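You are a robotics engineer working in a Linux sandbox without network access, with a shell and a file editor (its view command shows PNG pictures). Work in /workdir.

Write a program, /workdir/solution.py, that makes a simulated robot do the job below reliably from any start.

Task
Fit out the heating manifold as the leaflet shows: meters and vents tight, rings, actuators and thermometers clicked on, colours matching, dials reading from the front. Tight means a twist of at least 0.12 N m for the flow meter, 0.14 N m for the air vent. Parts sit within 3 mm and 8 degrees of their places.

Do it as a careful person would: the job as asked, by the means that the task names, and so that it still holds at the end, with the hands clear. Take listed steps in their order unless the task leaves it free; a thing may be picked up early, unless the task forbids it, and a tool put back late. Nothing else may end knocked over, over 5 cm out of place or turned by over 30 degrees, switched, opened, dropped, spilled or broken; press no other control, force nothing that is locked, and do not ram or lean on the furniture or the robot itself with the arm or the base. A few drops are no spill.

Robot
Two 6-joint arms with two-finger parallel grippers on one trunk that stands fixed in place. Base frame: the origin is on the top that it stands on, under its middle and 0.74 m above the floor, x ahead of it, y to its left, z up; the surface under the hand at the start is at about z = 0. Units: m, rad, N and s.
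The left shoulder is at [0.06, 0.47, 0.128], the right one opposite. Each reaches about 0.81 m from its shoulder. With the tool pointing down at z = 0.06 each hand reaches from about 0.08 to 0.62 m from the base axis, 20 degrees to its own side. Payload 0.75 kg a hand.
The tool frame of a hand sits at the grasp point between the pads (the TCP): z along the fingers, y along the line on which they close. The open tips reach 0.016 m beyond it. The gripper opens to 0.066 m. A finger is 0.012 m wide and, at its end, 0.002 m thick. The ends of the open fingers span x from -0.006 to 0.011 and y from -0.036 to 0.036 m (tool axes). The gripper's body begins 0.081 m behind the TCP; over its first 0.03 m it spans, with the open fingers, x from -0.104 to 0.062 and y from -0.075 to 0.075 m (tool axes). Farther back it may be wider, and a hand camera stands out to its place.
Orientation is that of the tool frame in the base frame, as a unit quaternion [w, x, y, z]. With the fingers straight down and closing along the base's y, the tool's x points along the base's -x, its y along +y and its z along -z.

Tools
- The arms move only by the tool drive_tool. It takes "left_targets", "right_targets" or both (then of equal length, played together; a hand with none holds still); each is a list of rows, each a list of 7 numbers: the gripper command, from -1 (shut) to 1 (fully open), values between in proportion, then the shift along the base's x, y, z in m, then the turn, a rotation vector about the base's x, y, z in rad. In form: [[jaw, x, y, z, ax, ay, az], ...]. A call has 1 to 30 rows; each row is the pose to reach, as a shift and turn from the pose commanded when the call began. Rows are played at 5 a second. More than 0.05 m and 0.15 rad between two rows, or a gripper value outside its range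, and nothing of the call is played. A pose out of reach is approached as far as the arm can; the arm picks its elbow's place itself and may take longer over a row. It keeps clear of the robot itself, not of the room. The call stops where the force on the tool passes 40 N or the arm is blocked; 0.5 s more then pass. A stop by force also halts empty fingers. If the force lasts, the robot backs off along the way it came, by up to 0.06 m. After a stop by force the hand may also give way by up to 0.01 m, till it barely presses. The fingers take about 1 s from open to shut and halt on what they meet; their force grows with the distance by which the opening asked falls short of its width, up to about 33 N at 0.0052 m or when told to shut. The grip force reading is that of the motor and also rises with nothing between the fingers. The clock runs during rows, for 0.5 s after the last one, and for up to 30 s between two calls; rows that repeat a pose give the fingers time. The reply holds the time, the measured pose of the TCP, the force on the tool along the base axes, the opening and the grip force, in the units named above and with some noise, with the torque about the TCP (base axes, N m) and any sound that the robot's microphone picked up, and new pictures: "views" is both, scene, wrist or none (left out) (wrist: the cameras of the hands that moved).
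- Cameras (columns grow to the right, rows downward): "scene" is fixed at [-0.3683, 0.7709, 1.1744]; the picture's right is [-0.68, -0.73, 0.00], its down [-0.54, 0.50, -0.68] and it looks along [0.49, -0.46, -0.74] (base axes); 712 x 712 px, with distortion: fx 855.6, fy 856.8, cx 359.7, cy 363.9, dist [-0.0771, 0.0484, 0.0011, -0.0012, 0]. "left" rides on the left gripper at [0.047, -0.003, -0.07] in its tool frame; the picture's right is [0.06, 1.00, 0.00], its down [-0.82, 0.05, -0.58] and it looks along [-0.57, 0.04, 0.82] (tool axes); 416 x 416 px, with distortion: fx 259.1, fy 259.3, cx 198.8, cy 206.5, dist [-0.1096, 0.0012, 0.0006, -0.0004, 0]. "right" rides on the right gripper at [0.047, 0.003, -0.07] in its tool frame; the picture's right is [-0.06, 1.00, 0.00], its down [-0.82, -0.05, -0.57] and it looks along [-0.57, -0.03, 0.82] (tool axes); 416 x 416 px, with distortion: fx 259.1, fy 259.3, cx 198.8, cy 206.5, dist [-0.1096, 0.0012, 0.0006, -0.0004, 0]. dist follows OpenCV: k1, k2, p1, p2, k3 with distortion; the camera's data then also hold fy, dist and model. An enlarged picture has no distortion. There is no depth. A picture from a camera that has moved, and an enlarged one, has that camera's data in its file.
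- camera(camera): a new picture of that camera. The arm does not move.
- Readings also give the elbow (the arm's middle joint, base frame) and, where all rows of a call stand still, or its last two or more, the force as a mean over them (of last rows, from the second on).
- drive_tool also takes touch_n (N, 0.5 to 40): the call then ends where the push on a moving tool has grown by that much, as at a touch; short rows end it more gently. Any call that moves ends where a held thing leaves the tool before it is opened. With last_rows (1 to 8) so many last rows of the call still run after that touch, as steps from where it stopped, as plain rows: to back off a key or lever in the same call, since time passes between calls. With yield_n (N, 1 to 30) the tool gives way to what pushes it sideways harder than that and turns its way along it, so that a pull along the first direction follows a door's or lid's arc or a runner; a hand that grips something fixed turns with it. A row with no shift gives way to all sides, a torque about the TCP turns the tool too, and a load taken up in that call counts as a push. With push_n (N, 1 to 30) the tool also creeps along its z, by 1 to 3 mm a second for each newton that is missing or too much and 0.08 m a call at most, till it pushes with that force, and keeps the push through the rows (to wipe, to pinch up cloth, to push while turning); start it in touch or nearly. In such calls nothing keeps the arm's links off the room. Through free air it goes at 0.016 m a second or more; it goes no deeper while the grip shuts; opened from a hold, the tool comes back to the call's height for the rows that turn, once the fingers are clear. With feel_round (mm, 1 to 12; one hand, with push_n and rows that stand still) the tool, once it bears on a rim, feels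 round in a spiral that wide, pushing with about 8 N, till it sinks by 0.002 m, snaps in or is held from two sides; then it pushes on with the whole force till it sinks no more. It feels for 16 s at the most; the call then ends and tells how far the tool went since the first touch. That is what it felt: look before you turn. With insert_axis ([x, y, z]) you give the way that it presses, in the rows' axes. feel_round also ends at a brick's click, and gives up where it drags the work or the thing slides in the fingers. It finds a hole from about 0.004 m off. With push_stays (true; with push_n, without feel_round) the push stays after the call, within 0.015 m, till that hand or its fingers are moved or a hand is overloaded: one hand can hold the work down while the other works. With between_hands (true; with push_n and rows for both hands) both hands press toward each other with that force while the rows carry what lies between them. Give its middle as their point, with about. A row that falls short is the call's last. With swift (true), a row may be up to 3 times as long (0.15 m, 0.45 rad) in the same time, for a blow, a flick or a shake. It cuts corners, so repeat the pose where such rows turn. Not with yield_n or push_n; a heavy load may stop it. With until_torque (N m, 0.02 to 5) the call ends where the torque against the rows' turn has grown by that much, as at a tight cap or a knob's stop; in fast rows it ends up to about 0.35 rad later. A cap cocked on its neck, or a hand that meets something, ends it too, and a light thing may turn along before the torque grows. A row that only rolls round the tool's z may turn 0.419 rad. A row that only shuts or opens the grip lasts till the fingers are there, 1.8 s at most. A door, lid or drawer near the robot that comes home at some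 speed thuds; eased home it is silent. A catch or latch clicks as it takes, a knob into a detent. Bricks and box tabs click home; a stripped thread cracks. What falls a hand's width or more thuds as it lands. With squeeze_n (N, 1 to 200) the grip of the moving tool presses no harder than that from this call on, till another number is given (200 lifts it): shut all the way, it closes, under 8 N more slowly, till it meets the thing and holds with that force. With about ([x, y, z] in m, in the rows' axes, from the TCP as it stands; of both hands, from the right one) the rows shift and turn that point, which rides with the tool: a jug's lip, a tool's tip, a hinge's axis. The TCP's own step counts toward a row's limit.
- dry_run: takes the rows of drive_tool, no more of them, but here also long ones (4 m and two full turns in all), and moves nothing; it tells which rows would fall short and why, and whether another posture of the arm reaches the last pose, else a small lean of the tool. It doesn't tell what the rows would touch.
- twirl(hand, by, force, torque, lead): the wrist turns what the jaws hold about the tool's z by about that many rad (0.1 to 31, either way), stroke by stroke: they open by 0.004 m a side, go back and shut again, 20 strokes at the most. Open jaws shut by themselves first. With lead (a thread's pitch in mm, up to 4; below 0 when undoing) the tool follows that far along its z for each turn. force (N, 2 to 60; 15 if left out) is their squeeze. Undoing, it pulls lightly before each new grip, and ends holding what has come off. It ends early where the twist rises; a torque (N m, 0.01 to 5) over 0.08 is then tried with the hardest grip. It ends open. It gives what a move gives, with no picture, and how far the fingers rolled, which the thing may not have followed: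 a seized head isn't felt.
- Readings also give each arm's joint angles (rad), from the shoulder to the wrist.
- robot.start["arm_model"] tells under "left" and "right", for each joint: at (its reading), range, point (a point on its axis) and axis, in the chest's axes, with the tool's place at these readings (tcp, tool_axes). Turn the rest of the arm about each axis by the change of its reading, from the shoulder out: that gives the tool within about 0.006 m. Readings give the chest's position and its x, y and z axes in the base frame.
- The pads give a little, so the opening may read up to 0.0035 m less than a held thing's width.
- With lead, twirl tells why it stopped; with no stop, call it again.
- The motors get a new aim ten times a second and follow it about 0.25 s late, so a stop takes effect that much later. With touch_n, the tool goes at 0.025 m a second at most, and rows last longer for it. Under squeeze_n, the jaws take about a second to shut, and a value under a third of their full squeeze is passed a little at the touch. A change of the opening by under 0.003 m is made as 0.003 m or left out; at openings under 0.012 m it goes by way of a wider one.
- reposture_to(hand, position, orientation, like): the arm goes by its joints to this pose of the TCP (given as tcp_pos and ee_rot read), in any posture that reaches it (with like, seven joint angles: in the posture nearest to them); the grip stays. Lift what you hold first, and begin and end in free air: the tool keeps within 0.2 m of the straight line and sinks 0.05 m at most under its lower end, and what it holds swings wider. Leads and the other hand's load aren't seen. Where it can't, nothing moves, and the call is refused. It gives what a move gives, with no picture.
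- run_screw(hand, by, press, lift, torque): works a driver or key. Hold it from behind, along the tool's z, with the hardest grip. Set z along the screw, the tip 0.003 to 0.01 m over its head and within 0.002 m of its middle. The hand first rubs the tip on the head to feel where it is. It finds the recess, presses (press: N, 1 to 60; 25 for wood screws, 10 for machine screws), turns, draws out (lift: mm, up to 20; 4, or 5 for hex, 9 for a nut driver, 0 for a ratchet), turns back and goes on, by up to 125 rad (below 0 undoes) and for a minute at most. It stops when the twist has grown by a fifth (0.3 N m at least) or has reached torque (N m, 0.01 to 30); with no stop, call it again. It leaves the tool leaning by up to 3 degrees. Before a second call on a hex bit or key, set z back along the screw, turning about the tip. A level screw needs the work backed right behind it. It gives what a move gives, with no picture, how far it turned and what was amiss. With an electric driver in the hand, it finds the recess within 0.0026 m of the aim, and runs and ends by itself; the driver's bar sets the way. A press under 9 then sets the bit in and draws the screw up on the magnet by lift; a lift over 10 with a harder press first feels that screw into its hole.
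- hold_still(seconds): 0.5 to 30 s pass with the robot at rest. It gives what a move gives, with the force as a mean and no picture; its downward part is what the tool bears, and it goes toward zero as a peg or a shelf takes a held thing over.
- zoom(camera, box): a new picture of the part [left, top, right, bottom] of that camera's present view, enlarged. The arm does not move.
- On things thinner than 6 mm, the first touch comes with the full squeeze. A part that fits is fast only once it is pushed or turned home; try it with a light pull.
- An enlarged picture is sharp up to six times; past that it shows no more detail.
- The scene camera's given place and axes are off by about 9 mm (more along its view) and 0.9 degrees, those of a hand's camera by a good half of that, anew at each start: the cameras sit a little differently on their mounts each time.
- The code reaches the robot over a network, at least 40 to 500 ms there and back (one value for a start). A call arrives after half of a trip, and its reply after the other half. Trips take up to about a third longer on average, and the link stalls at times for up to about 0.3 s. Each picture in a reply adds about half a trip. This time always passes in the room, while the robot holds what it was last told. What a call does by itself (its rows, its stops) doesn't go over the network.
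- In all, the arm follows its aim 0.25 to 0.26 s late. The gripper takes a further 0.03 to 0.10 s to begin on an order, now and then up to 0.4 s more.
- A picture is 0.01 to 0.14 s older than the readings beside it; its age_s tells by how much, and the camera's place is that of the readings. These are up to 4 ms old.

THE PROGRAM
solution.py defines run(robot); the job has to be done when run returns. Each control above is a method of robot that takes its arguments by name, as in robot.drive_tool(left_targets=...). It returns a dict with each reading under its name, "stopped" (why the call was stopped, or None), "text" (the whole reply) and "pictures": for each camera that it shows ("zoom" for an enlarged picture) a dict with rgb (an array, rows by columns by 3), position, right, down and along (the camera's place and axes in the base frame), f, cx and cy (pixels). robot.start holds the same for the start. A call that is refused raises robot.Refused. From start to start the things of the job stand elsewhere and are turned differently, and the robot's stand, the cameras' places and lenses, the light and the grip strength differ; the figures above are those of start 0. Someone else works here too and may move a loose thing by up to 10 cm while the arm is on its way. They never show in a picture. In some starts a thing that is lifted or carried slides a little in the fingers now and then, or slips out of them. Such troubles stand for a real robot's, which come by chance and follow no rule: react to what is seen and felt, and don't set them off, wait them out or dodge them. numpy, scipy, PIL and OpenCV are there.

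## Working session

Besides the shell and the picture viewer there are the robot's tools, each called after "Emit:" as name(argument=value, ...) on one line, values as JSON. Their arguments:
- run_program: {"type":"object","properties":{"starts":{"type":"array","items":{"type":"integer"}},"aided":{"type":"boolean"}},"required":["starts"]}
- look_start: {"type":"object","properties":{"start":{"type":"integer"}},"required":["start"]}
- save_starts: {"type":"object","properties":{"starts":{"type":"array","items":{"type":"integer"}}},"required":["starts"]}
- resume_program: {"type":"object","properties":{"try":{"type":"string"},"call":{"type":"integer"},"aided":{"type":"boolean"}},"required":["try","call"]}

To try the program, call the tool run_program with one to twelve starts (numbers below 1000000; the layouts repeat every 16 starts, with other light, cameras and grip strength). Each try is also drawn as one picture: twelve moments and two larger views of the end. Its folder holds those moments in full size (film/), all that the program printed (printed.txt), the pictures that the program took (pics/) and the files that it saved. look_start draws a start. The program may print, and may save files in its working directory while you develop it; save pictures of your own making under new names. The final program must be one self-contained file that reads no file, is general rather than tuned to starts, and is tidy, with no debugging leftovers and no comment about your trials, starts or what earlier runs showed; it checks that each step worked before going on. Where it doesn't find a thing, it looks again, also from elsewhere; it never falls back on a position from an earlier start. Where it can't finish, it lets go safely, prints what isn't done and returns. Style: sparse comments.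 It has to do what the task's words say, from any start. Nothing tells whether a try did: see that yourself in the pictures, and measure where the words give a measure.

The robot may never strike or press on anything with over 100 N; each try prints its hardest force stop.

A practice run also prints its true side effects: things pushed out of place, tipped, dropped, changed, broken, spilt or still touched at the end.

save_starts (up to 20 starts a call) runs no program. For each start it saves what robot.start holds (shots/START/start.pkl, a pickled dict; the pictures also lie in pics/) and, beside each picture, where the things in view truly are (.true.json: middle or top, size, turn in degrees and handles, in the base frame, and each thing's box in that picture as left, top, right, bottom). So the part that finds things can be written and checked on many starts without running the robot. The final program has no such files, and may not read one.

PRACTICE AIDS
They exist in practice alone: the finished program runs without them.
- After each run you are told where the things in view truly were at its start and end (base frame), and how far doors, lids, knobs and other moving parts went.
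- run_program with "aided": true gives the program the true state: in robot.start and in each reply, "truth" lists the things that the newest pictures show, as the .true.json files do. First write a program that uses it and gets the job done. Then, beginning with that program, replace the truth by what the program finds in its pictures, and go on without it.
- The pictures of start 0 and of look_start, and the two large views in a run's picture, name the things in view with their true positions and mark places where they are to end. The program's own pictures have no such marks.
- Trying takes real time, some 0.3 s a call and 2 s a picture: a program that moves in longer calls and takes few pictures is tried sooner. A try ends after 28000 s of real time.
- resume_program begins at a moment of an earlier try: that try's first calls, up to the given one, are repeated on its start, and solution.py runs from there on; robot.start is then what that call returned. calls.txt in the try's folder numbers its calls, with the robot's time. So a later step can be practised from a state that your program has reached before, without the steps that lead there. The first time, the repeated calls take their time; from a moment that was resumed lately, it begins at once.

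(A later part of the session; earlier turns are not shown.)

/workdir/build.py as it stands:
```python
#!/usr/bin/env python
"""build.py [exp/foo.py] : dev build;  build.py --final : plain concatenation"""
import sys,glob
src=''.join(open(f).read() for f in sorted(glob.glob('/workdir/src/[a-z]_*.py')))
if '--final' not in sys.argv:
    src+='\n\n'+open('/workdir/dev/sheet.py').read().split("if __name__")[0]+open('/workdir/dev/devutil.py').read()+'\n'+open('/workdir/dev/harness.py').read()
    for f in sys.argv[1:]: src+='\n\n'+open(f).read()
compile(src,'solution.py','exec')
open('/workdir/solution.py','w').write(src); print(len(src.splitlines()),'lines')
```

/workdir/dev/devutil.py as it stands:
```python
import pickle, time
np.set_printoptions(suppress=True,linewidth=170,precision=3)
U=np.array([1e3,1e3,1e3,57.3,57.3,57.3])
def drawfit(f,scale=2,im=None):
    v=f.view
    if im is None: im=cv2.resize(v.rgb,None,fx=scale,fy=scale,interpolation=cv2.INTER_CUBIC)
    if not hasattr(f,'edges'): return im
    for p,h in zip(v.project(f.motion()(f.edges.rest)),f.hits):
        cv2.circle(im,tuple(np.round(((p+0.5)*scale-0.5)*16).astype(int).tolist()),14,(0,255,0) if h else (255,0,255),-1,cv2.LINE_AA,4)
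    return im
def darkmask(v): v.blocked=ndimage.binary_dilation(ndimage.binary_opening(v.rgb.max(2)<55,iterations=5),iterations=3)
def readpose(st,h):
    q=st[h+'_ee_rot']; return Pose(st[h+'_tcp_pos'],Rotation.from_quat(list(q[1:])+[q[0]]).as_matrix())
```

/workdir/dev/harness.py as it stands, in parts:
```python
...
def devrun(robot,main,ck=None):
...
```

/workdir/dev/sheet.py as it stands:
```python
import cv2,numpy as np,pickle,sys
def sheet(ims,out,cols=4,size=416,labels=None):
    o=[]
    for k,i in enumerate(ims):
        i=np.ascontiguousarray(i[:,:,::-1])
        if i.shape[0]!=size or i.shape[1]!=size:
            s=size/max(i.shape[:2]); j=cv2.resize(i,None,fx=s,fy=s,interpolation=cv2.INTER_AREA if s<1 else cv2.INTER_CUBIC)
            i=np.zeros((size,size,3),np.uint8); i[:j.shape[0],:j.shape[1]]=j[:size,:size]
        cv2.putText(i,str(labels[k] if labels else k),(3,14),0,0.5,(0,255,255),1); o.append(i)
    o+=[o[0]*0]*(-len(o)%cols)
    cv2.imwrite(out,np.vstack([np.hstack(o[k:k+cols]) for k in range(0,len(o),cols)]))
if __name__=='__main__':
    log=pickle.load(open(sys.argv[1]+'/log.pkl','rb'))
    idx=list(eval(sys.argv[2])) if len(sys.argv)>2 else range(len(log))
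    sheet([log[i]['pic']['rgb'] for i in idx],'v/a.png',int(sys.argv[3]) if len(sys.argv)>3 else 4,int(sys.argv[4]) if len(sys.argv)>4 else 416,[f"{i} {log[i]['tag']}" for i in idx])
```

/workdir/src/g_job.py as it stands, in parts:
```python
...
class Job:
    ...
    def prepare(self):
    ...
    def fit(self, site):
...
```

View /workdir/v/a.png

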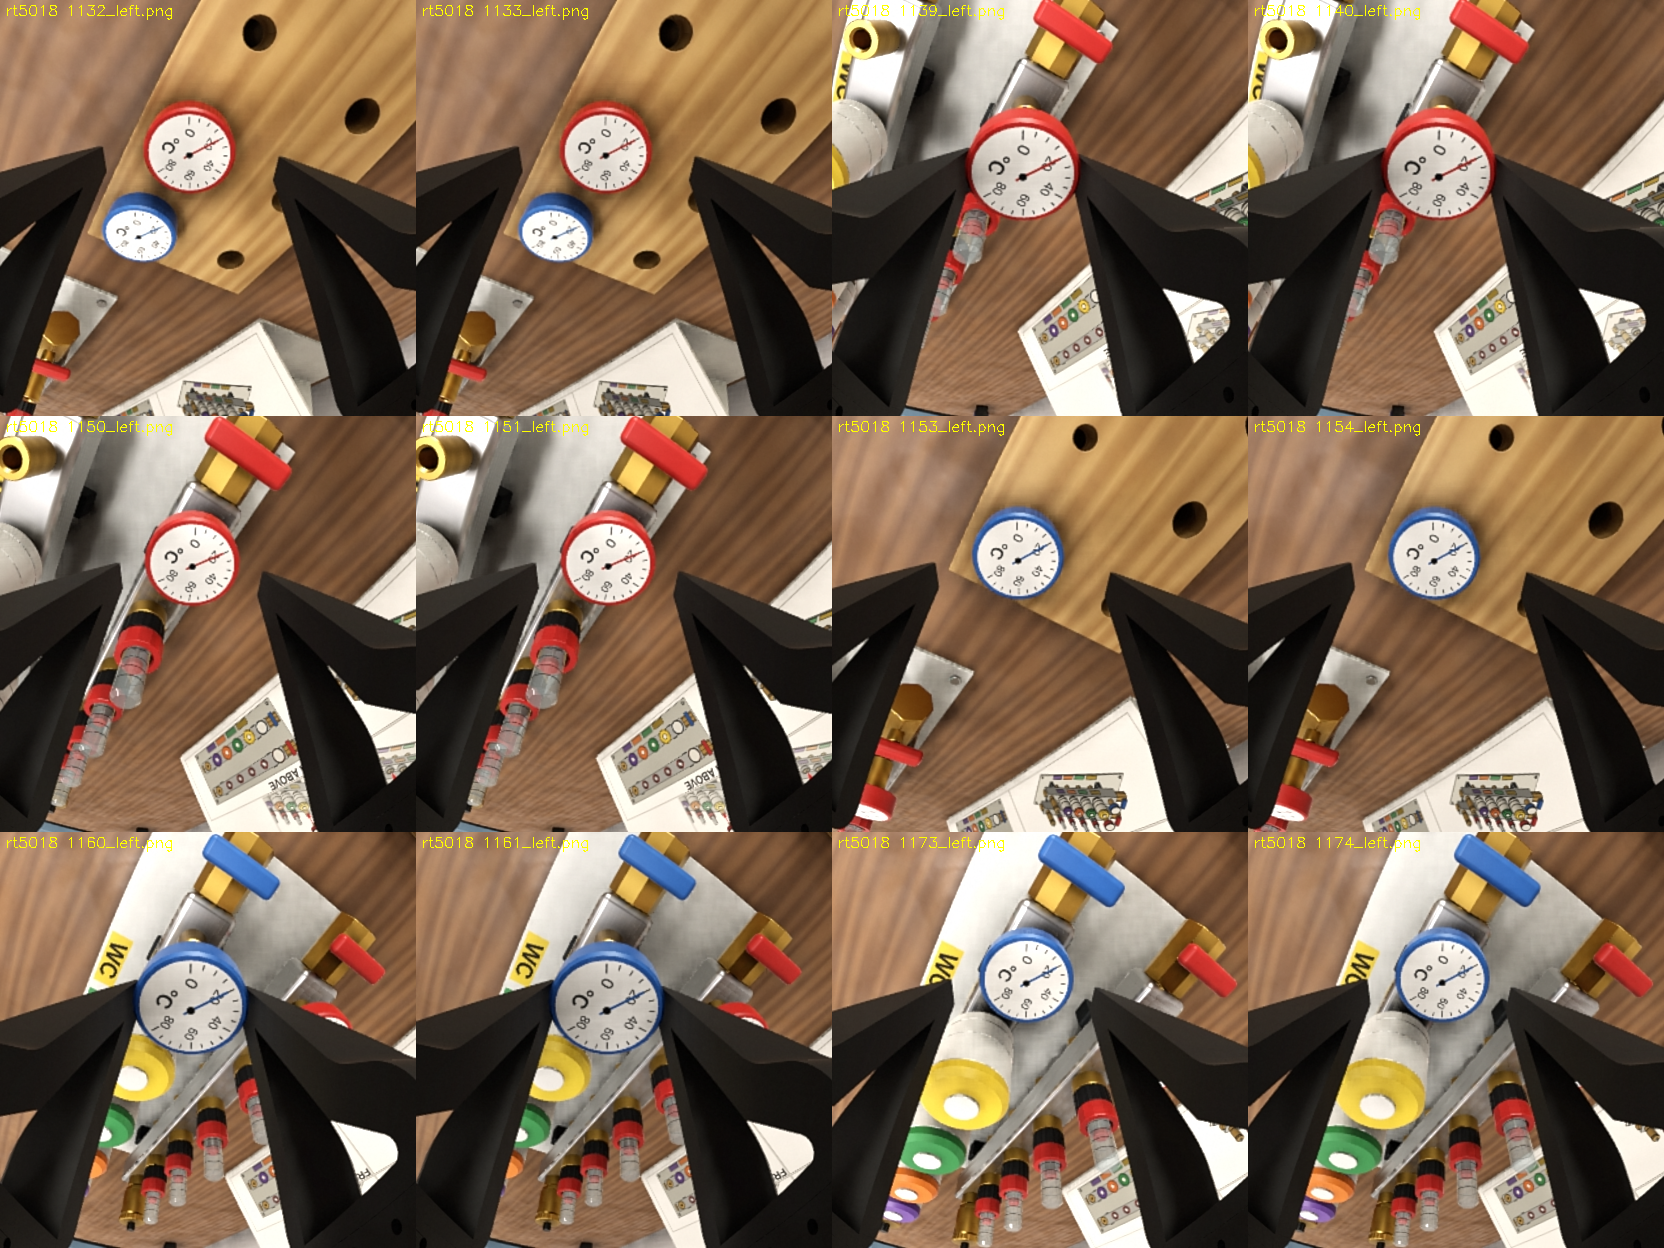

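Emit:
run_program(starts=[5008,5009,5010,5011,6000,6001,6002,6003,6006,6010,6013,6015])

```text
start 5008: the program ran to its end; ended at 1490 s after 1127 calls; force stops 0; side effects: none; picture: runs/055_start5008/film.png
truly, at the start (base frame, m): lock collar middle [0.21, 0.491, 0.006], turned 7.0 degrees; lock collar middle [0.506, 0.5, 0.006], turned 38.0 degrees; lock collar middle [0.073, 0.188, 0.006], turned 140.0 degrees; lock collar middle [0.163, 0.338, 0.006], turned -123.0 degrees; flow meter middle [0.337, 0.561, 0.05], turned -77.0 degrees; valve adapter ring middle [0.129, -0.108, 0.006], turned -89.0 degrees; yellow actuator middle [0.168, -0.322, 0.021], turned -29.0 degrees; flow meter middle [0.349, 0.509, 0.05], turned -77.0 degrees; valve adapter ring middle [0.177, -0.246, 0.006], turned -111.0 degrees; green actuator middle [0.405, -0.174, 0.026], turned -85.0 degrees; flow meter middle [0.36, 0.457, 0.05], turned -77.0 degrees; valve adapter ring middle [0.328, -0.179, 0.006], turned -124.0 degrees; orange actuator middle [0.446, -0.318, 0.026], turned -118.0 degrees; flow meter middle [0.372, 0.406, 0.05], turned -77.0 degrees; valve adapter ring middle [0.25, -0.255, 0.006], turned -63.0 degrees; purple actuator middle [0.47, -0.181, 0.026], turned -75.0 degrees
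truly, at the end (base frame, m): lock collar middle [0.356, 0.092, 0.09], turned -97.0 degrees; lock collar middle [0.355, 0.148, 0.09], turned -39.0 degrees; lock collar middle [0.355, -0.017, 0.09], turned -100.0 degrees; lock collar middle [0.355, 0.038, 0.09], turned 163.0 degrees; flow meter middle [0.355, 0.148, 0.092], turned 178.0 degrees; yellow actuator middle [0.27, 0.148, 0.092], turned -44.0 degrees; flow meter middle [0.355, 0.092, 0.092], turned 105.0 degrees; green actuator middle [0.27, 0.092, 0.092], turned -70.0 degrees; flow meter middle [0.355, 0.038, 0.092], turned -166.0 degrees; orange actuator middle [0.27, 0.037, 0.092], turned -87.0 degrees; flow meter middle [0.355, -0.017, 0.092], turned 43.0 degrees; purple actuator middle [0.27, -0.018, 0.092], turned -45.0 degrees; air vent middle [0.27, -0.073, 0.089], turned -28.0 degrees; red thermometer middle [0.355, 0.205, 0.078], turned -90.0 degrees; air vent middle [0.355, -0.073, 0.089], turned 47.0 degrees; blue thermometer middle [0.27, 0.205, 0.079], turned -91.0 degrees

start 5009: the program ran to its end; ended at 2025 s after 1184 calls; force stops 0; side effects: none; picture: runs/055_start5009/film.png
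truly, at the start (base frame, m): lock collar middle [0.201, 0.228, 0.006], turned -72.0 degrees; lock collar middle [0.142, -0.04, 0.006], turned 150.0 degrees; lock collar middle [0.181, 0.465, 0.006], turned 98.0 degrees; lock collar middle [0.159, 0.372, 0.006], turned 152.0 degrees; flow meter middle [0.402, 0.392, 0.05], turned -91.0 degrees; valve adapter ring middle [0.166, -0.173, 0.006], turned -106.0 degrees; yellow actuator middle [0.127, -0.296, 0.026], turned -128.0 degrees; flow meter middle [0.401, 0.339, 0.05], turned -91.0 degrees; valve adapter ring middle [0.222, -0.308, 0.006], turned -74.0 degrees; green actuator middle [0.38, -0.289, 0.021], turned -179.0 degrees; flow meter middle [0.4, 0.286, 0.05], turned -91.0 degrees; valve adapter ring middle [0.31, -0.269, 0.006], turned -71.0 degrees; orange actuator middle [0.226, -0.427, 0.026], turned -98.0 degrees; flow meter middle [0.399, 0.233, 0.05], turned -91.0 degrees; valve adapter ring middle [0.309, -0.328, 0.006], turned -75.0 degrees; purple actuator middle [0.335, -0.406, 0.026], turned -87.0 degrees
truly, at the end (base frame, m): lock collar middle [0.355, -0.007, 0.09], turned -103.0 degrees; lock collar middle [0.355, -0.117, 0.09], turned 165.0 degrees; lock collar middle [0.354, 0.048, 0.09], turned -7.0 degrees; lock collar middle [0.355, -0.062, 0.09], turned -58.0 degrees; flow meter middle [0.355, 0.048, 0.092], turned -166.0 degrees; yellow actuator middle [0.27, 0.048, 0.092], turned 143.0 degrees; flow meter middle [0.355, -0.007, 0.092], turned -145.0 degrees; green actuator middle [0.27, -0.007, 0.092], turned -14.0 degrees; flow meter middle [0.355, -0.062, 0.092], turned 90.0 degrees; orange actuator middle [0.27, -0.062, 0.092], turned -53.0 degrees; flow meter middle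 [0.355, -0.117, 0.092], turned -90.0 degrees; purple actuator middle [0.27, -0.117, 0.092], turned -118.0 degrees; air vent middle [0.27, -0.173, 0.089], turned -167.0 degrees; red thermometer middle [0.355, 0.105, 0.078], turned -89.0 degrees; air vent middle [0.355, -0.173, 0.089], turned -122.0 degrees; blue thermometer middle [0.27, 0.105, 0.078], turned -90.0 degrees
Trying again after: stopped in row 5 (right hand): the held thing left the tool; the commanded pose is now the measured one

start 5010: the program ran to its end; ended at 1830 s after 1244 calls; force stops 0; side effects: none; picture: runs/055_start5010/film.png
truly, at the start (base frame, m): lock collar middle [0.263, 0.373, 0.006], turned 156.0 degrees; lock collar middle [0.259, 0.269, 0.006], turned -166.0 degrees; lock collar middle [0.197, 0.245, 0.006], turned -73.0 degrees; lock collar middle [0.189, 0.533, 0.006], turned 108.0 degrees; flow meter middle [0.414, 0.468, 0.05], turned -91.0 degrees; valve adapter ring middle [0.178, -0.217, 0.006], turned -99.0 degrees; yellow actuator middle [0.13, -0.297, 0.026], turned -125.0 degrees; flow meter middle [0.414, 0.415, 0.05], turned -91.0 degrees; valve adapter ring middle [0.276, -0.345, 0.006], turned -88.0 degrees; green actuator middle [0.376, -0.218, 0.021], turned 11.0 degrees; flow meter middle [0.413, 0.362, 0.05], turned -91.0 degrees; valve adapter ring middle [0.269, -0.21, 0.006], turned -80.0 degrees; orange actuator middle [0.372, -0.404, 0.021], turned 59.0 degrees; flow meter middle [0.412, 0.309, 0.05], turned -91.0 degrees; valve adapter ring middle [0.305, -0.275, 0.006], turned -110.0 degrees; purple actuator middle [0.393, -0.29, 0.026], turned -105.0 degrees
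truly, at the end (base frame, m): lock collar middle [0.355, 0.043, 0.09], turned 66.0 degrees; lock collar middle [0.355, -0.068, 0.09], turned 166.0 degrees; lock collar middle [0.355, -0.012, 0.09], turned -162.0 degrees; lock collar middle [0.354, 0.098, 0.09], turned -14.0 degrees; flow meter middle [0.355, 0.098, 0.092], turned 179.0 degrees; yellow actuator middle [0.27, 0.098, 0.092], turned -139.0 degrees; flow meter middle [0.355, 0.043, 0.092], turned -151.0 degrees; green actuator middle [0.27, 0.043, 0.092], turned -28.0 degrees; flow meter middle [0.355, -0.012, 0.092], turned 88.0 degrees; orange actuator middle [0.27, -0.013, 0.092], turned 71.0 degrees; flow meter middle [0.355, -0.068, 0.092], turned 48.0 degrees; purple actuator middle [0.27, -0.068, 0.092], turned -76.0 degrees; air vent middle [0.27, -0.123, 0.089], turned 178.0 degrees; red thermometer middle [0.355, 0.155, 0.078], turned -90.0 degrees; air vent middle [0.355, -0.123, 0.089], turned 163.0 degrees; blue thermometer middle [0.27, 0.155, 0.078], turned -90.0 degrees

start 5011: the program ran to its end; ended at 1701 s after 1194 calls; force stops 0; side effects: none; picture: runs/055_start5011/film.png
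truly, at the start (base frame, m): lock collar middle [0.449, 0.44, 0.006], turned 16.0 degrees; lock collar middle [0.188, 0.312, 0.006], turned -124.0 degrees; lock collar middle [0.364, 0.141, 0.006], turned 166.0 degrees; lock collar middle [0.23, 0.525, 0.006], turned 46.0 degrees; flow meter middle [0.335, 0.449, 0.05], turned -85.0 degrees; valve adapter ring middle [0.082, -0.102, 0.006], turned -140.0 degrees; yellow actuator middle [0.076, -0.321, 0.026], turned -108.0 degrees; flow meter middle [0.34, 0.396, 0.05], turned -85.0 degrees; green actuator middle [0.353, -0.227, 0.026], turned -126.0 degrees; flow meter middle [0.345, 0.344, 0.05], turned -85.0 degrees; valve adapter ring middle [0.229, -0.202, 0.006], turned -97.0 degrees; orange actuator middle [0.177, -0.36, 0.026], turned -96.0 degrees; flow meter middle [0.35, 0.291, 0.05], turned -85.0 degrees; valve adapter ring middle [0.155, -0.19, 0.006], turned -119.0 degrees; purple actuator middle [0.372, -0.301, 0.026], turned -75.0 degrees; air vent middle [0.276, 0.443, 0.047], turned -85.0 degrees
truly, at the end (base frame, m): lock collar middle [0.305, -0.012, 0.09], turned -119.0 degrees; lock collar middle [0.305, -0.068, 0.09], turned -139.0 degrees; lock collar middle [0.304, 0.098, 0.09], turned -135.0 degrees; lock collar middle [0.305, 0.042, 0.09], turned -89.0 degrees; flow meter middle [0.305, 0.098, 0.092], turned 171.0 degrees; yellow actuator middle [0.22, 0.097, 0.092], turned -125.0 degrees; flow meter middle [0.305, 0.042, 0.092], turned -126.0 degrees; green actuator middle [0.22, 0.042, 0.092], turned -96.0 degrees; flow meter middle [0.305, -0.012, 0.092], turned -160.0 degrees; orange actuator middle [0.22, -0.012, 0.092], turned -81.0 degrees; flow meter middle [0.305,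 -0.068, 0.092], turned 115.0 degrees; purple actuator middle [0.22, -0.068, 0.092], turned -45.0 degrees; air vent middle [0.22, -0.123, 0.089], turned 6.0 degrees; red thermometer middle [0.305, 0.155, 0.078], turned -91.0 degrees; air vent middle [0.305, -0.123, 0.089], turned -62.0 degrees; blue thermometer middle [0.22, 0.155, 0.078], turned -90.0 degrees
Trying again after: the flow meter caught on the rim
Trying again after: the yellow actuator is not where it was seen

start 6000: the program ran to its end; ended at 5338 s after 2865 calls; force stops 0; side effects: none; picture: runs/055_start6000/film.png
truly, at the start (base frame, m): lock collar middle [0.21, 0.491, 0.006], turned 7.0 degrees; lock collar middle [0.506, 0.5, 0.006], turned 38.0 degrees; lock collar middle [0.073, 0.188, 0.006], turned 140.0 degrees; lock collar middle [0.163, 0.338, 0.006], turned -123.0 degrees; flow meter middle [0.337, 0.561, 0.05], turned -77.0 degrees; valve adapter ring middle [0.129, -0.108, 0.006], turned -89.0 degrees; yellow actuator middle [0.168, -0.322, 0.021], turned -29.0 degrees; flow meter middle [0.349, 0.509, 0.05], turned -77.0 degrees; valve adapter ring middle [0.177, -0.246, 0.006], turned -111.0 degrees; green actuator middle [0.405, -0.174, 0.026], turned -85.0 degrees; flow meter middle [0.36, 0.457, 0.05], turned -77.0 degrees; valve adapter ring middle [0.328, -0.179, 0.006], turned -124.0 degrees; orange actuator middle [0.446, -0.318, 0.026], turned -118.0 degrees; flow meter middle [0.372, 0.406, 0.05], turned -77.0 degrees; valve adapter ring middle [0.25, -0.255, 0.006], turned -63.0 degrees; purple actuator middle [0.47, -0.181, 0.026], turned -75.0 degrees
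truly, at the end (base frame, m): lock collar middle [0.355, 0.093, 0.09], turned -114.0 degrees; lock collar middle [0.354, 0.148, 0.09], turned -51.0 degrees; lock collar middle [0.355, -0.018, 0.09], turned -88.0 degrees; lock collar middle [0.355, 0.038, 0.09], turned -169.0 degrees; flow meter middle [0.355, 0.148, 0.092], turned 178.0 degrees; yellow actuator middle [0.27, 0.148, 0.092], turned -47.0 degrees; flow meter middle [0.355, 0.093, 0.092], turned 106.0 degrees; green actuator middle [0.27, 0.092, 0.092], turned -69.0 degrees; flow meter middle [0.355, 0.038, 0.092], turned -153.0 degrees; orange actuator middle [0.27, 0.037, 0.092], turned -70.0 degrees; flow meter middle [0.355, -0.018, 0.092], turned 29.0 degrees; purple actuator middle [0.27, -0.017, 0.092], turned -44.0 degrees; air vent middle [0.27, -0.073, 0.089], turned -27.0 degrees; red thermometer middle [0.355, 0.205, 0.078], turned -90.0 degrees; air vent middle [0.355, -0.073, 0.089], turned -122.0 degrees; blue thermometer middle [0.27, 0.205, 0.078], turned -90.0 degrees
Trying again after: the lock collar for purple stands too high
Trying again after: the lock collar is not where it was seen
Trying again after: the lock collar stuck on its way
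Trying again after: the lock collar stuck on its way
Trying again after: the lock collar stuck on its way
Trying again after: the lock collar stuck on its way
Trying again after: the lock collar stuck on its way
Trying again after: the lock collar stuck on its way
Trying again after: the lock collar stuck on its way
Trying again after: the lock collar stuck on its way
Trying again after: the lock collar stuck on its way
Trying again after: the lock collar stuck on its way
Trying again after: the adapter ring is not where it was seen
Trying again after: no lock collar can be taken
Trying again after: no lock collar can be taken
Trying again after: no lock collar can be taken
Trying again after: no lock collar can be taken
Trying again after: no lock collar can be taken
Trying again after: no lock collar can be taken
Trying again after: no lock collar can be taken
Trying again after: no lock collar can be taken
Trying again after: no lock collar can be taken
Trying again after: no lock collar can be taken
Trying again after: no lock collar can be taken
Trying again after: no lock collar can be taken
Not done: lock collar for purple

start 6001: the program ran to its end; ended at 1495 s after 1181 calls; force stops 0; side effects: none; picture: runs/055_start6001/film.png
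truly, at the start (base frame, m): lock collar middle [0.201, 0.228, 0.006], turned -72.0 degrees; lock collar middle [0.142, -0.04, 0.006], turned 150.0 degrees; lock collar middle [0.181, 0.465, 0.006], turned 98.0 degrees; lock collar middle [0.159, 0.371, 0.006], turned 152.0 degrees; flow meter middle [0.403, 0.392, 0.05], turned -91.0 degrees; valve adapter ring middle [0.166, -0.173, 0.006], turned -106.0 degrees; yellow actuator middle [0.127, -0.296, 0.026], turned -128.0 degrees; flow meter middle [0.402, 0.339, 0.05], turned -91.0 degrees; valve adapter ring middle [0.222, -0.308, 0.006], turned -74.0 degrees; green actuator middle [0.38, -0.289, 0.021], turned -179.0 degrees; flow meter middle [0.401, 0.286, 0.05], turned -91.0 degrees; valve adapter ring middle [0.31, -0.27, 0.006], turned -71.0 degrees; orange actuator middle [0.226, -0.427, 0.026], turned -98.0 degrees; flow meter middle [0.4, 0.233, 0.05], turned -91.0 degrees; valve adapter ring middle [0.309, -0.329, 0.006], turned -75.0 degrees; purple actuator middle [0.334, -0.406, 0.026], turned -87.0 degrees
truly, at the end (base frame, m): lock collar middle [0.354, -0.007, 0.09], turned -102.0 degrees; lock collar middle [0.354, -0.118, 0.09], turned 165.0 degrees; lock collar middle [0.355, 0.048, 0.09], turned -7.0 degrees; lock collar middle [0.355, -0.063, 0.09], turned 122.0 degrees; flow meter middle [0.355, 0.048, 0.092], turned -166.0 degrees; yellow actuator middle [0.27, 0.048, 0.092], turned 143.0 degrees; flow meter middle [0.355, -0.007, 0.092], turned -120.0 degrees; green actuator middle [0.27, -0.008, 0.092], turned -14.0 degrees; flow meter middle [0.355, -0.063, 0.092], turned 75.0 degrees; orange actuator middle [0.27, -0.062, 0.092], turned -53.0 degrees; flow meter middle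 [0.355, -0.118, 0.092], turned -122.0 degrees; purple actuator middle [0.27, -0.118, 0.092], turned -41.0 degrees; air vent middle [0.27, -0.173, 0.089], turned -177.0 degrees; red thermometer middle [0.355, 0.105, 0.078], turned -90.0 degrees; air vent middle [0.355, -0.173, 0.089], turned -121.0 degrees; blue thermometer middle [0.27, 0.105, 0.078], turned -90.0 degrees

start 6002: the program ran to its end; ended at 1692 s after 1237 calls; force stops 0; side effects: none; picture: runs/055_start6002/film.png
truly, at the start (base frame, m): lock collar middle [0.263, 0.373, 0.006], turned 156.0 degrees; lock collar middle [0.259, 0.269, 0.006], turned -166.0 degrees; lock collar middle [0.197, 0.245, 0.006], turned -73.0 degrees; lock collar middle [0.189, 0.533, 0.006], turned 108.0 degrees; flow meter middle [0.414, 0.468, 0.05], turned -91.0 degrees; valve adapter ring middle [0.178, -0.217, 0.006], turned -99.0 degrees; yellow actuator middle [0.13, -0.297, 0.026], turned -125.0 degrees; flow meter middle [0.414, 0.415, 0.05], turned -91.0 degrees; valve adapter ring middle [0.276, -0.345, 0.006], turned -88.0 degrees; green actuator middle [0.376, -0.218, 0.021], turned 11.0 degrees; flow meter middle [0.413, 0.362, 0.05], turned -91.0 degrees; valve adapter ring middle [0.269, -0.21, 0.006], turned -80.0 degrees; orange actuator middle [0.372, -0.404, 0.021], turned 59.0 degrees; flow meter middle [0.412, 0.309, 0.05], turned -91.0 degrees; valve adapter ring middle [0.305, -0.275, 0.006], turned -110.0 degrees; purple actuator middle [0.393, -0.29, 0.026], turned -105.0 degrees
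truly, at the end (base frame, m): lock collar middle [0.355, 0.042, 0.09], turned 50.0 degrees; lock collar middle [0.356, -0.013, 0.09], turned 149.0 degrees; lock collar middle [0.355, -0.068, 0.09], turned 78.0 degrees; lock collar middle [0.355, 0.098, 0.09], turned -44.0 degrees; flow meter middle [0.355, 0.098, 0.092], turned 179.0 degrees; yellow actuator middle [0.27, 0.097, 0.092], turned -139.0 degrees; flow meter middle [0.355, 0.042, 0.092], turned -149.0 degrees; green actuator middle [0.27, 0.043, 0.092], turned -49.0 degrees; flow meter middle [0.355, -0.013, 0.092], turned 92.0 degrees; orange actuator middle [0.27, -0.013, 0.092], turned 60.0 degrees; flow meter middle [0.355, -0.068, 0.092], turned 60.0 degrees; purple actuator middle [0.27, -0.067, 0.092], turned -76.0 degrees; air vent middle [0.27, -0.123, 0.089], turned -180.0 degrees; red thermometer middle [0.355, 0.155, 0.078], turned -91.0 degrees; air vent middle [0.355, -0.123, 0.089], turned -178.0 degrees; blue thermometer middle [0.27, 0.155, 0.078], turned -91.0 degrees
Trying again after: the lock collar is not where it was seen

start 6003: the program ran to its end; ended at 1786 s after 1134 calls; force stops 0; side effects: none; picture: runs/055_start6003/film.png
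truly, at the start (base frame, m): lock collar middle [0.449, 0.44, 0.006], turned 16.0 degrees; lock collar middle [0.188, 0.312, 0.006], turned -124.0 degrees; lock collar middle [0.364, 0.141, 0.006], turned 166.0 degrees; lock collar middle [0.23, 0.525, 0.006], turned 46.0 degrees; flow meter middle [0.335, 0.449, 0.05], turned -85.0 degrees; valve adapter ring middle [0.082, -0.102, 0.006], turned -140.0 degrees; yellow actuator middle [0.076, -0.321, 0.026], turned -108.0 degrees; flow meter middle [0.34, 0.396, 0.05], turned -85.0 degrees; valve adapter ring middle [0.188, -0.259, 0.006], turned -106.0 degrees; green actuator middle [0.353, -0.227, 0.026], turned -126.0 degrees; flow meter middle [0.345, 0.344, 0.05], turned -85.0 degrees; valve adapter ring middle [0.229, -0.202, 0.006], turned -97.0 degrees; orange actuator middle [0.177, -0.36, 0.026], turned -96.0 degrees; flow meter middle [0.35, 0.291, 0.05], turned -85.0 degrees; valve adapter ring middle [0.155, -0.19, 0.006], turned -119.0 degrees; purple actuator middle [0.372, -0.301, 0.026], turned -75.0 degrees
truly, at the end (base frame, m): lock collar middle [0.305, -0.013, 0.09], turned -120.0 degrees; lock collar middle [0.305, -0.067, 0.09], turned -124.0 degrees; lock collar middle [0.305, 0.097, 0.09], turned -135.0 degrees; lock collar middle [0.305, 0.042, 0.09], turned -75.0 degrees; flow meter middle [0.305, 0.097, 0.092], turned 172.0 degrees; yellow actuator middle [0.22, 0.097, 0.092], turned 90.0 degrees; flow meter middle [0.305, 0.042, 0.092], turned -144.0 degrees; green actuator middle [0.22, 0.042, 0.092], turned -91.0 degrees; flow meter middle [0.305, -0.013, 0.092], turned -141.0 degrees; orange actuator middle [0.22, -0.013, 0.092], turned -81.0 degrees; flow meter middle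 [0.305, -0.067, 0.092], turned 97.0 degrees; purple actuator middle [0.22, -0.068, 0.092], turned -45.0 degrees; air vent middle [0.22, -0.123, 0.089], turned 40.0 degrees; red thermometer middle [0.305, 0.155, 0.078], turned -90.0 degrees; air vent middle [0.305, -0.123, 0.089], turned 12.0 degrees; blue thermometer middle [0.22, 0.155, 0.078], turned -91.0 degrees

start 6006: the program ran to its end; ended at 1642 s after 1153 calls; force stops 0; side effects: none; picture: runs/055_start6006/film.png
truly, at the start (base frame, m): lock collar middle [0.413, 0.526, 0.006], turned 43.0 degrees; lock collar middle [0.431, 0.633, 0.006], turned 39.0 degrees; lock collar middle [0.12, 0.589, 0.006], turned -148.0 degrees; lock collar middle [0.164, 0.779, 0.006], turned 89.0 degrees; flow meter middle [0.268, 0.643, 0.05], turned -81.0 degrees; valve adapter ring middle [0.118, 0.016, 0.006], turned -108.0 degrees; yellow actuator middle [0.092, -0.162, 0.026], turned -122.0 degrees; flow meter middle [0.276, 0.59, 0.05], turned -81.0 degrees; valve adapter ring middle [0.171, -0.133, 0.006], turned 26.0 degrees; green actuator middle [0.441, -0.009, 0.026], turned -118.0 degrees; flow meter middle [0.283, 0.538, 0.05], turned -81.0 degrees; valve adapter ring middle [0.195, -0.029, 0.006], turned -93.0 degrees; orange actuator middle [0.199, -0.213, 0.021], turned 81.0 degrees; flow meter middle [0.291, 0.485, 0.05], turned -81.0 degrees; valve adapter ring middle [0.246, -0.085, 0.006], turned -76.0 degrees; purple actuator middle [0.402, -0.107, 0.026], turned -94.0 degrees
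truly, at the end (base frame, m): lock collar middle [0.305, 0.133, 0.09], turned 59.0 degrees; lock collar middle [0.305, 0.243, 0.09], turned -96.0 degrees; lock collar middle [0.305, 0.187, 0.09], turned 47.0 degrees; lock collar middle [0.304, 0.298, 0.09], turned -12.0 degrees; flow meter middle [0.305, 0.298, 0.092], turned 144.0 degrees; yellow actuator middle [0.22, 0.298, 0.092], turned -122.0 degrees; flow meter middle [0.305, 0.243, 0.092], turned -157.0 degrees; green actuator middle [0.22, 0.243, 0.092], turned 18.0 degrees; flow meter middle [0.305, 0.187, 0.092], turned 84.0 degrees; orange actuator middle [0.22, 0.187, 0.092], turned 14.0 degrees; flow meter middle [0.305, 0.133, 0.092], turned 23.0 degrees; purple actuator middle [0.22, 0.133, 0.092], turned 71.0 degrees; air vent middle [0.22, 0.077, 0.089], turned -108.0 degrees; red thermometer middle [0.305, 0.355, 0.078], turned -90.0 degrees; air vent middle [0.305, 0.077, 0.089], turned -61.0 degrees; blue thermometer middle [0.22, 0.355, 0.079], turned -91.0 degrees
Trying again after: the lock collar is not where it was seen

start 6010: the program ran to its end; ended at 1789 s after 1169 calls; force stops 0; side effects: none; picture: runs/055_start6010/film.png
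truly, at the start (base frame, m): lock collar middle [0.132, 0.29, 0.006], turned 100.0 degrees; lock collar middle [0.151, 0.08, 0.006], turned 166.0 degrees; lock collar middle [0.239, 0.393, 0.006], turned 17.0 degrees; lock collar middle [0.428, 0.161, 0.006], turned -99.0 degrees; flow meter middle [0.417, 0.499, 0.05], turned -87.0 degrees; valve adapter ring middle [0.143, -0.109, 0.006], turned -58.0 degrees; yellow actuator middle [0.262, -0.39, 0.026], turned -94.0 degrees; flow meter middle [0.42, 0.446, 0.05], turned -87.0 degrees; valve adapter ring middle [0.168, -0.301, 0.006], turned -51.0 degrees; green actuator middle [0.447, -0.21, 0.026], turned -61.0 degrees; flow meter middle [0.423, 0.393, 0.05], turned -87.0 degrees; valve adapter ring middle [0.307, -0.205, 0.006], turned -89.0 degrees; orange actuator middle [0.419, -0.402, 0.026], turned -86.0 degrees; flow meter middle [0.425, 0.34, 0.05], turned -87.0 degrees; valve adapter ring middle [0.298, -0.281, 0.006], turned 94.0 degrees; purple actuator middle [0.426, -0.318, 0.026], turned -89.0 degrees
truly, at the end (base frame, m): lock collar middle [0.355, 0.043, 0.09], turned 54.0 degrees; lock collar middle [0.356, -0.067, 0.09], turned -151.0 degrees; lock collar middle [0.355, 0.097, 0.09], turned -58.0 degrees; lock collar middle [0.355, -0.012, 0.09], turned 21.0 degrees; flow meter middle [0.355, 0.097, 0.092], turned 176.0 degrees; yellow actuator middle [0.27, 0.098, 0.092], turned -49.0 degrees; flow meter middle [0.355, 0.043, 0.092], turned -146.0 degrees; green actuator middle [0.27, 0.043, 0.092], turned -31.0 degrees; flow meter middle [0.355, -0.012, 0.092], turned -162.0 degrees; orange actuator middle [0.27, -0.012, 0.092], turned -41.0 degrees; flow meter middle [0.355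, -0.067, 0.092], turned 64.0 degrees; purple actuator middle [0.27, -0.067, 0.092], turned -60.0 degrees; air vent middle [0.27, -0.123, 0.089], turned -176.0 degrees; red thermometer middle [0.355, 0.155, 0.078], turned -91.0 degrees; air vent middle [0.355, -0.123, 0.089], turned -158.0 degrees; blue thermometer middle [0.27, 0.155, 0.078], turned -91.0 degrees
Trying again after: the lock collar is not where it was seen

start 6013: the program ran to its end; ended at 1573 s after 1223 calls; force stops 0; side effects: none; picture: runs/055_start6013/film.png
truly, at the start (base frame, m): lock collar middle [0.44, 0.226, 0.006], turned 83.0 degrees; lock collar middle [0.468, 0.572, 0.006], turned 81.0 degrees; lock collar middle [0.388, 0.631, 0.006], turned -78.0 degrees; lock collar middle [0.431, 0.483, 0.006], turned -88.0 degrees; flow meter middle [0.34, 0.523, 0.05], turned -94.0 degrees; valve adapter ring middle [0.197, -0.185, 0.006], turned -94.0 degrees; yellow actuator middle [0.179, -0.318, 0.026], turned -89.0 degrees; flow meter middle [0.337, 0.47, 0.05], turned -94.0 degrees; valve adapter ring middle [0.223, -0.258, 0.006], turned -96.0 degrees; green actuator middle [0.431, -0.171, 0.026], turned -117.0 degrees; flow meter middle [0.333, 0.417, 0.05], turned -94.0 degrees; valve adapter ring middle [0.288, -0.188, 0.006], turned -109.0 degrees; orange actuator middle [0.271, -0.36, 0.026], turned -115.0 degrees; flow meter middle [0.33, 0.364, 0.05], turned -94.0 degrees; valve adapter ring middle [0.313, -0.26, 0.006], turned -109.0 degrees; purple actuator middle [0.464, -0.245, 0.026], turned -54.0 degrees
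truly, at the end (base frame, m): lock collar middle [0.355, -0.018, 0.09], turned 84.0 degrees; lock collar middle [0.355, 0.092, 0.09], turned -54.0 degrees; lock collar middle [0.355, 0.147, 0.09], turned -137.0 degrees; lock collar middle [0.354, 0.038, 0.09], turned 136.0 degrees; flow meter middle [0.355, 0.147, 0.092], turned 163.0 degrees; yellow actuator middle [0.27, 0.148, 0.092], turned -43.0 degrees; flow meter middle [0.355, 0.092, 0.092], turned 101.0 degrees; green actuator middle [0.27, 0.093, 0.092], turned -117.0 degrees; flow meter middle [0.355, 0.038, 0.092], turned -154.0 degrees; orange actuator middle [0.27, 0.037, 0.092], turned -86.0 degrees; flow meter middle [0.355, -0.018, 0.092], turned 11.0 degrees; purple actuator middle [0.27, -0.018, 0.092], turned 21.0 degrees; air vent middle [0.27, -0.073, 0.089], turned -49.0 degrees; red thermometer middle [0.355, 0.205, 0.078], turned -91.0 degrees; air vent middle [0.355, -0.073, 0.089], turned -176.0 degrees; blue thermometer middle [0.27, 0.205, 0.078], turned -91.0 degrees
Trying again after: stopped in row 8 (right hand): the held thing left the tool; the commanded pose is now the measured one
Trying again after: stopped in row 7 (right hand): the held thing left the tool; the commanded pose is now the measured one

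start 6015: the program ran to its end; ended at 1558 s after 1170 calls; force stops 0; side effects: none; picture: runs/055_start6015/film.png
truly, at the start (base frame, m): lock collar middle [0.425, 0.602, 0.006], turned 156.0 degrees; lock collar middle [0.488, 0.385, 0.006], turned 40.0 degrees; lock collar middle [0.333, 0.613, 0.006], turned 149.0 degrees; lock collar middle [0.162, 0.155, 0.006], turned -97.0 degrees; flow meter middle [0.389, 0.481, 0.05], turned -126.0 degrees; valve adapter ring middle [0.153, -0.108, 0.006], turned -124.0 degrees; yellow actuator middle [0.127, -0.317, 0.026], turned -86.0 degrees; flow meter middle [0.358, 0.438, 0.05], turned -126.0 degrees; valve adapter ring middle [0.188, -0.221, 0.006], turned -125.0 degrees; green actuator middle [0.368, -0.159, 0.026], turned -94.0 degrees; flow meter middle [0.327, 0.396, 0.05], turned -126.0 degrees; valve adapter ring middle [0.297, -0.168, 0.006], turned -127.0 degrees; orange actuator middle [0.447, -0.329, 0.026], turned -66.0 degrees; flow meter middle [0.296, 0.353, 0.05], turned -126.0 degrees; valve adapter ring middle [0.286, -0.289, 0.006], turned -57.0 degrees; purple actuator middle [0.371, -0.27, 0.026], turned -95.0 degrees
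truly, at the end (base frame, m): lock collar middle [0.356, 0.093, 0.09], turned 19.0 degrees; lock collar middle [0.355, 0.038, 0.09], turned -81.0 degrees; lock collar middle [0.355, 0.148, 0.09], turned 30.0 degrees; lock collar middle [0.355, -0.017, 0.09], turned -159.0 degrees; flow meter middle [0.355, 0.148, 0.092], turned 144.0 degrees; yellow actuator middle [0.27, 0.148, 0.092], turned 0.0 degrees; flow meter middle [0.355, 0.093, 0.092], turned 99.0 degrees; green actuator middle [0.27, 0.092, 0.092], turned -80.0 degrees; flow meter middle [0.355, 0.038, 0.092], turned 74.0 degrees; orange actuator middle [0.27, 0.037, 0.092], turned -20.0 degrees; flow meter middle [0.355, -0.017, 0.092], turned 9.0 degrees; purple actuator middle [0.27, -0.018, 0.092], turned -65.0 degrees; air vent middle [0.27, -0.073, 0.089], turned -78.0 degrees; red thermometer middle [0.355, 0.205, 0.078], turned -90.0 degrees; air vent middle [0.355, -0.073, 0.089], turned 130.0 degrees; blue thermometer middle [0.27, 0.205, 0.078], turned -91.0 degrees
Trying again after: the yellow actuator is not where it was seen
```

```bash
cd /workdir; ls runs/055_start6000/pics/*.png | wc -l; ls runs/055_start6000/pics/*.png | sed 's/.*\///; s/.png//' | sort -n | awk -F_ '$1>600 && $1<1000' | tr '\n' ' '; cat dev/lg; sed -n 1,12p runs/055_start6000/calls.txt
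```

```text
1025
607_right 608_right 609_right 631_right 632_right 658_right 659_right 681_right 682_right 685_left 692_left 693_left 710_left 711_left 716_right 717_right 740_right 741_right 765_right 766_right 787_right 788_right 806_right 807_right 808_right 814_left 815_left 822_left 823_left 835_left 836_left 842_right 843_right 849_right 850_right 852_right 853_right 855_right 856_right 858_right 859_right 863_left 870_left 871_left 886_left 887_left 906_left 907_left 920_left 921_left 934_left 935_left 951_left 952_left 965_left 966_left 978_left 979_left 993_left 994_left #!/bin/bash
# lg run a b : log lines of calls a..b
awk -v a=$2 -v b=$3 '{n=substr($1,2)+0} n>=a&&n<=b' /workdir/runs/$1/log.txt | grep -v -E "${4:-settle|sight}" | cut -c1-${5:-165}
1 0.9 s reposture_to
2 4.5 s drive_tool
3 5.5 s reposture_to
4 8.8 s drive_tool
5 9.0 s camera
6 22.4 s drive_tool
7 22.7 s camera
8 23.0 s camera
9 26.4 s drive_tool
10 26.6 s camera
11 26.9 s camera
12 29.5 s drive_tool
```

```bash
cd /workdir; cat > dev/somepics.py <<'E'
import sys,cv2,numpy as np,glob
run=sys.argv[1]; ims=[]
for n in sys.argv[2:]:
    f=glob.glob(f'/workdir/runs/{run}/pics/{int(n):03d}_*.png')[0]
    im=cv2.resize(cv2.imread(f),(416,416)); cv2.putText(im,f.split('/')[-1],(5,15),0,0.5,(0,255,255),1); ims.append(im)
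c=4
while len(ims)%c: ims.append(np.zeros_like(ims[0]))
cv2.imwrite('/workdir/v/a.png',np.vstack([np.hstack(ims[i:i+c]) for i in range(0,len(ims),c)]))
E
python dev/somepics.py 055_start6000 815 823 836 843 850 853 856 859 863 871 887 907
```

```text
(no output)
```

View /workdir/v/a.png

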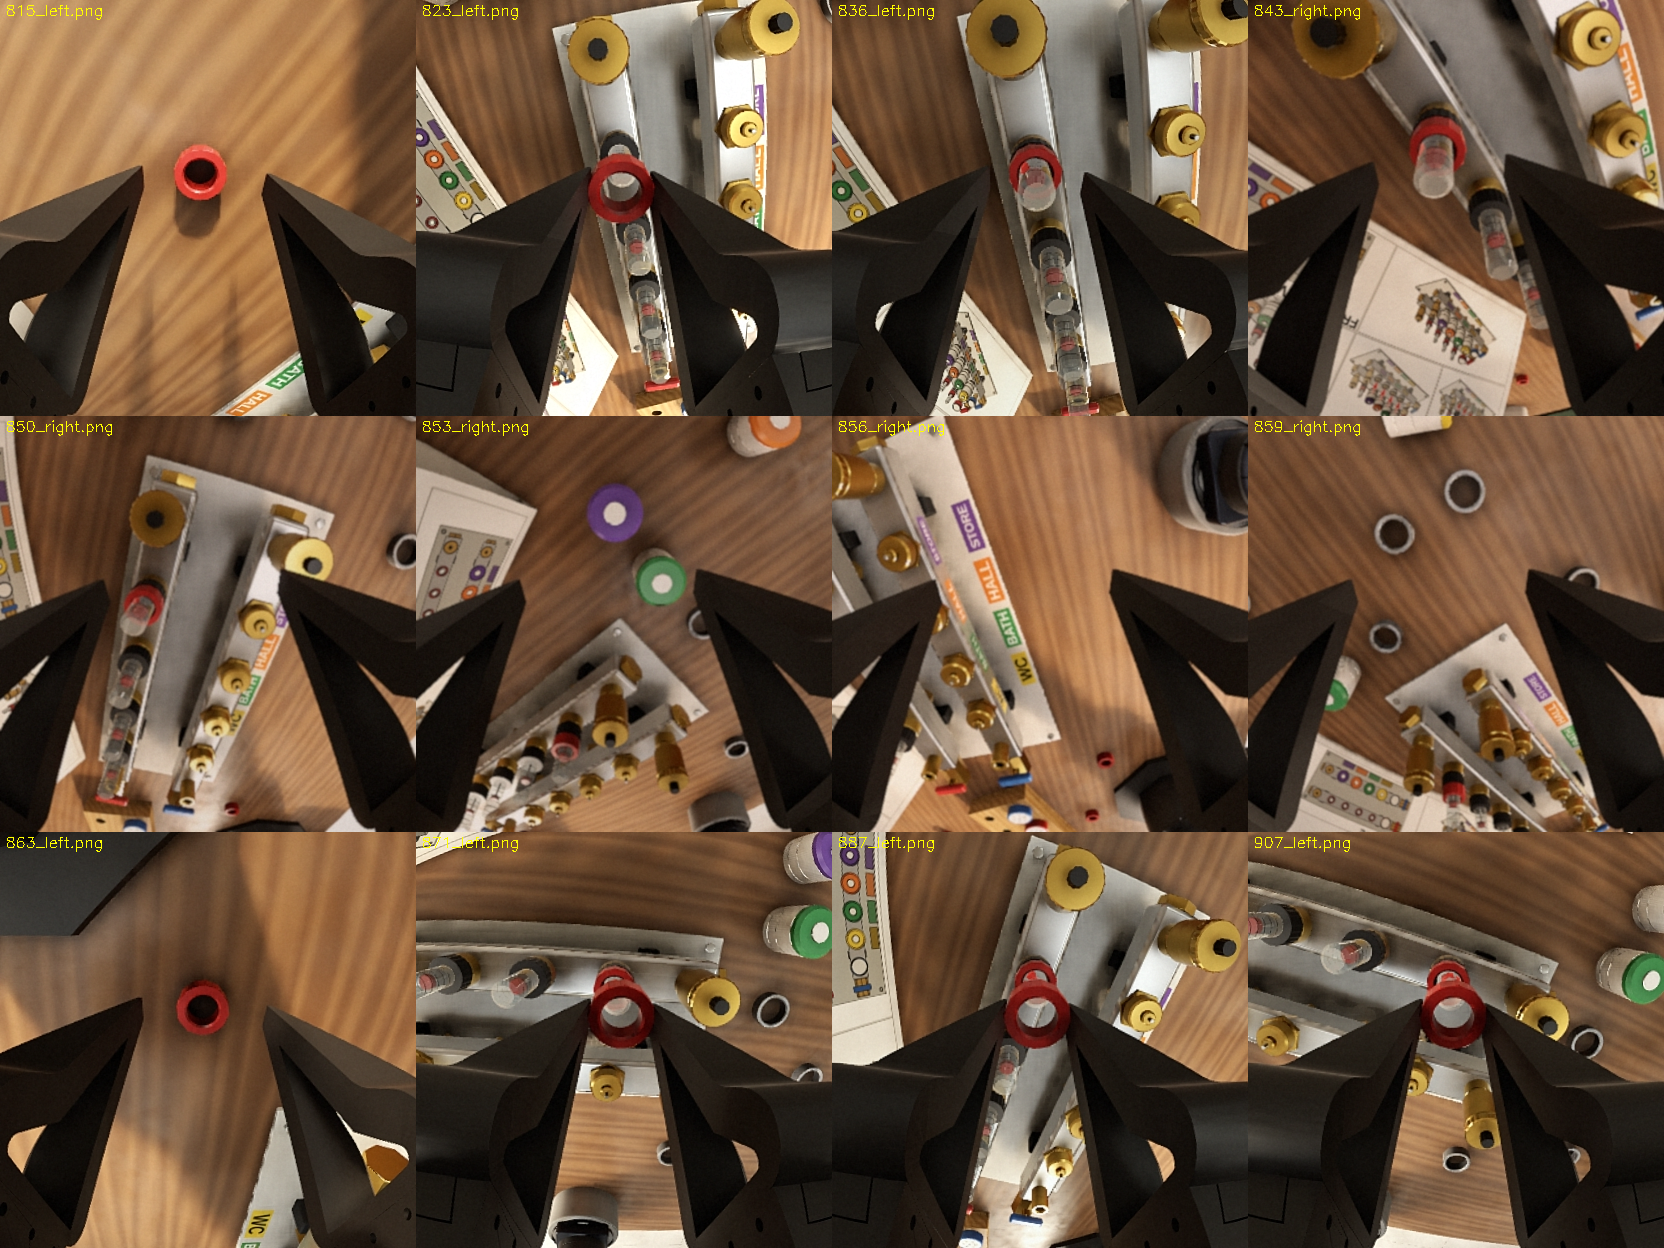

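```bash
cd /workdir; cat > exp/collar1.py <<'E'
def main(job):
    job.prepare()
    for site in job.world.sites[:6]:
        job.fit(site)
    old=Job.insert; N=[0]
    def insert(self,*a):
        N[0]+=1
        if N[0]>2: raise SystemExit
        return old(self,*a)
    Job.insert=insert
    try: job.fit(job.world.sites[6])
    except SystemExit: pass
def run(robot): devrun(robot,main)
E
python build.py exp/collar1.py
```

```text
2383 lines
```

Emit:
run_program(starts=[6000])

```text
start 6000: the program ran to its end; ended at 1086 s after 789 calls; force stops 0; side effects: none; picture: runs/056_start6000/film.png
truly, at the start (base frame, m): lock collar middle [0.21, 0.491, 0.006], turned 7.0 degrees; lock collar middle [0.506, 0.5, 0.006], turned 38.0 degrees; lock collar middle [0.073, 0.188, 0.006], turned 140.0 degrees; lock collar middle [0.163, 0.338, 0.006], turned -123.0 degrees; flow meter middle [0.337, 0.561, 0.05], turned -77.0 degrees; valve adapter ring middle [0.129, -0.108, 0.006], turned -89.0 degrees; yellow actuator middle [0.168, -0.322, 0.021], turned -29.0 degrees; flow meter middle [0.349, 0.509, 0.05], turned -77.0 degrees; valve adapter ring middle [0.177, -0.246, 0.006], turned -111.0 degrees; green actuator middle [0.405, -0.174, 0.026], turned -85.0 degrees; flow meter middle [0.36, 0.457, 0.05], turned -77.0 degrees; valve adapter ring middle [0.328, -0.179, 0.006], turned -124.0 degrees; orange actuator middle [0.446, -0.318, 0.026], turned -118.0 degrees; flow meter middle [0.372, 0.406, 0.05], turned -77.0 degrees; valve adapter ring middle [0.25, -0.255, 0.006], turned -63.0 degrees; purple actuator middle [0.47, -0.181, 0.026], turned -75.0 degrees
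truly, at the end (base frame, m): lock collar middle [0.21, 0.491, 0.006], turned 7.0 degrees; lock collar middle [0.506, 0.5, 0.006], turned 38.0 degrees; lock collar middle [0.355, -0.018, 0.09], turned -85.0 degrees; lock collar middle [0.163, 0.338, 0.006], turned -123.0 degrees; flow meter middle [0.355, 0.147, 0.092], turned 174.0 degrees; valve adapter ring middle [0.129, -0.108, 0.006], turned -89.0 degrees; flow meter middle [0.355, 0.093, 0.092], turned 103.0 degrees; green actuator middle [0.405, -0.174, 0.026], turned -85.0 degrees; flow meter middle [0.355, 0.038, 0.092], turned -152.0 degrees; valve adapter ring middle [0.328, -0.179, 0.006], turned -124.0 degrees; orange actuator middle [0.446, -0.318, 0.026], turned -118.0 degrees; flow meter middle [0.355, -0.018, 0.092], turned 43.0 degrees; valve adapter ring middle [0.25, -0.255, 0.006], turned -63.0 degrees; purple actuator middle [0.47, -0.181, 0.026], turned -75.0 degrees; air vent middle [0.27, -0.073, 0.089], turned -45.0 degrees; red thermometer middle [0.302, 0.444, 0.024], turned -77.0 degrees
calls 789 pics 134 sim 1085s real 908s cpu 71s mishaps 0
```

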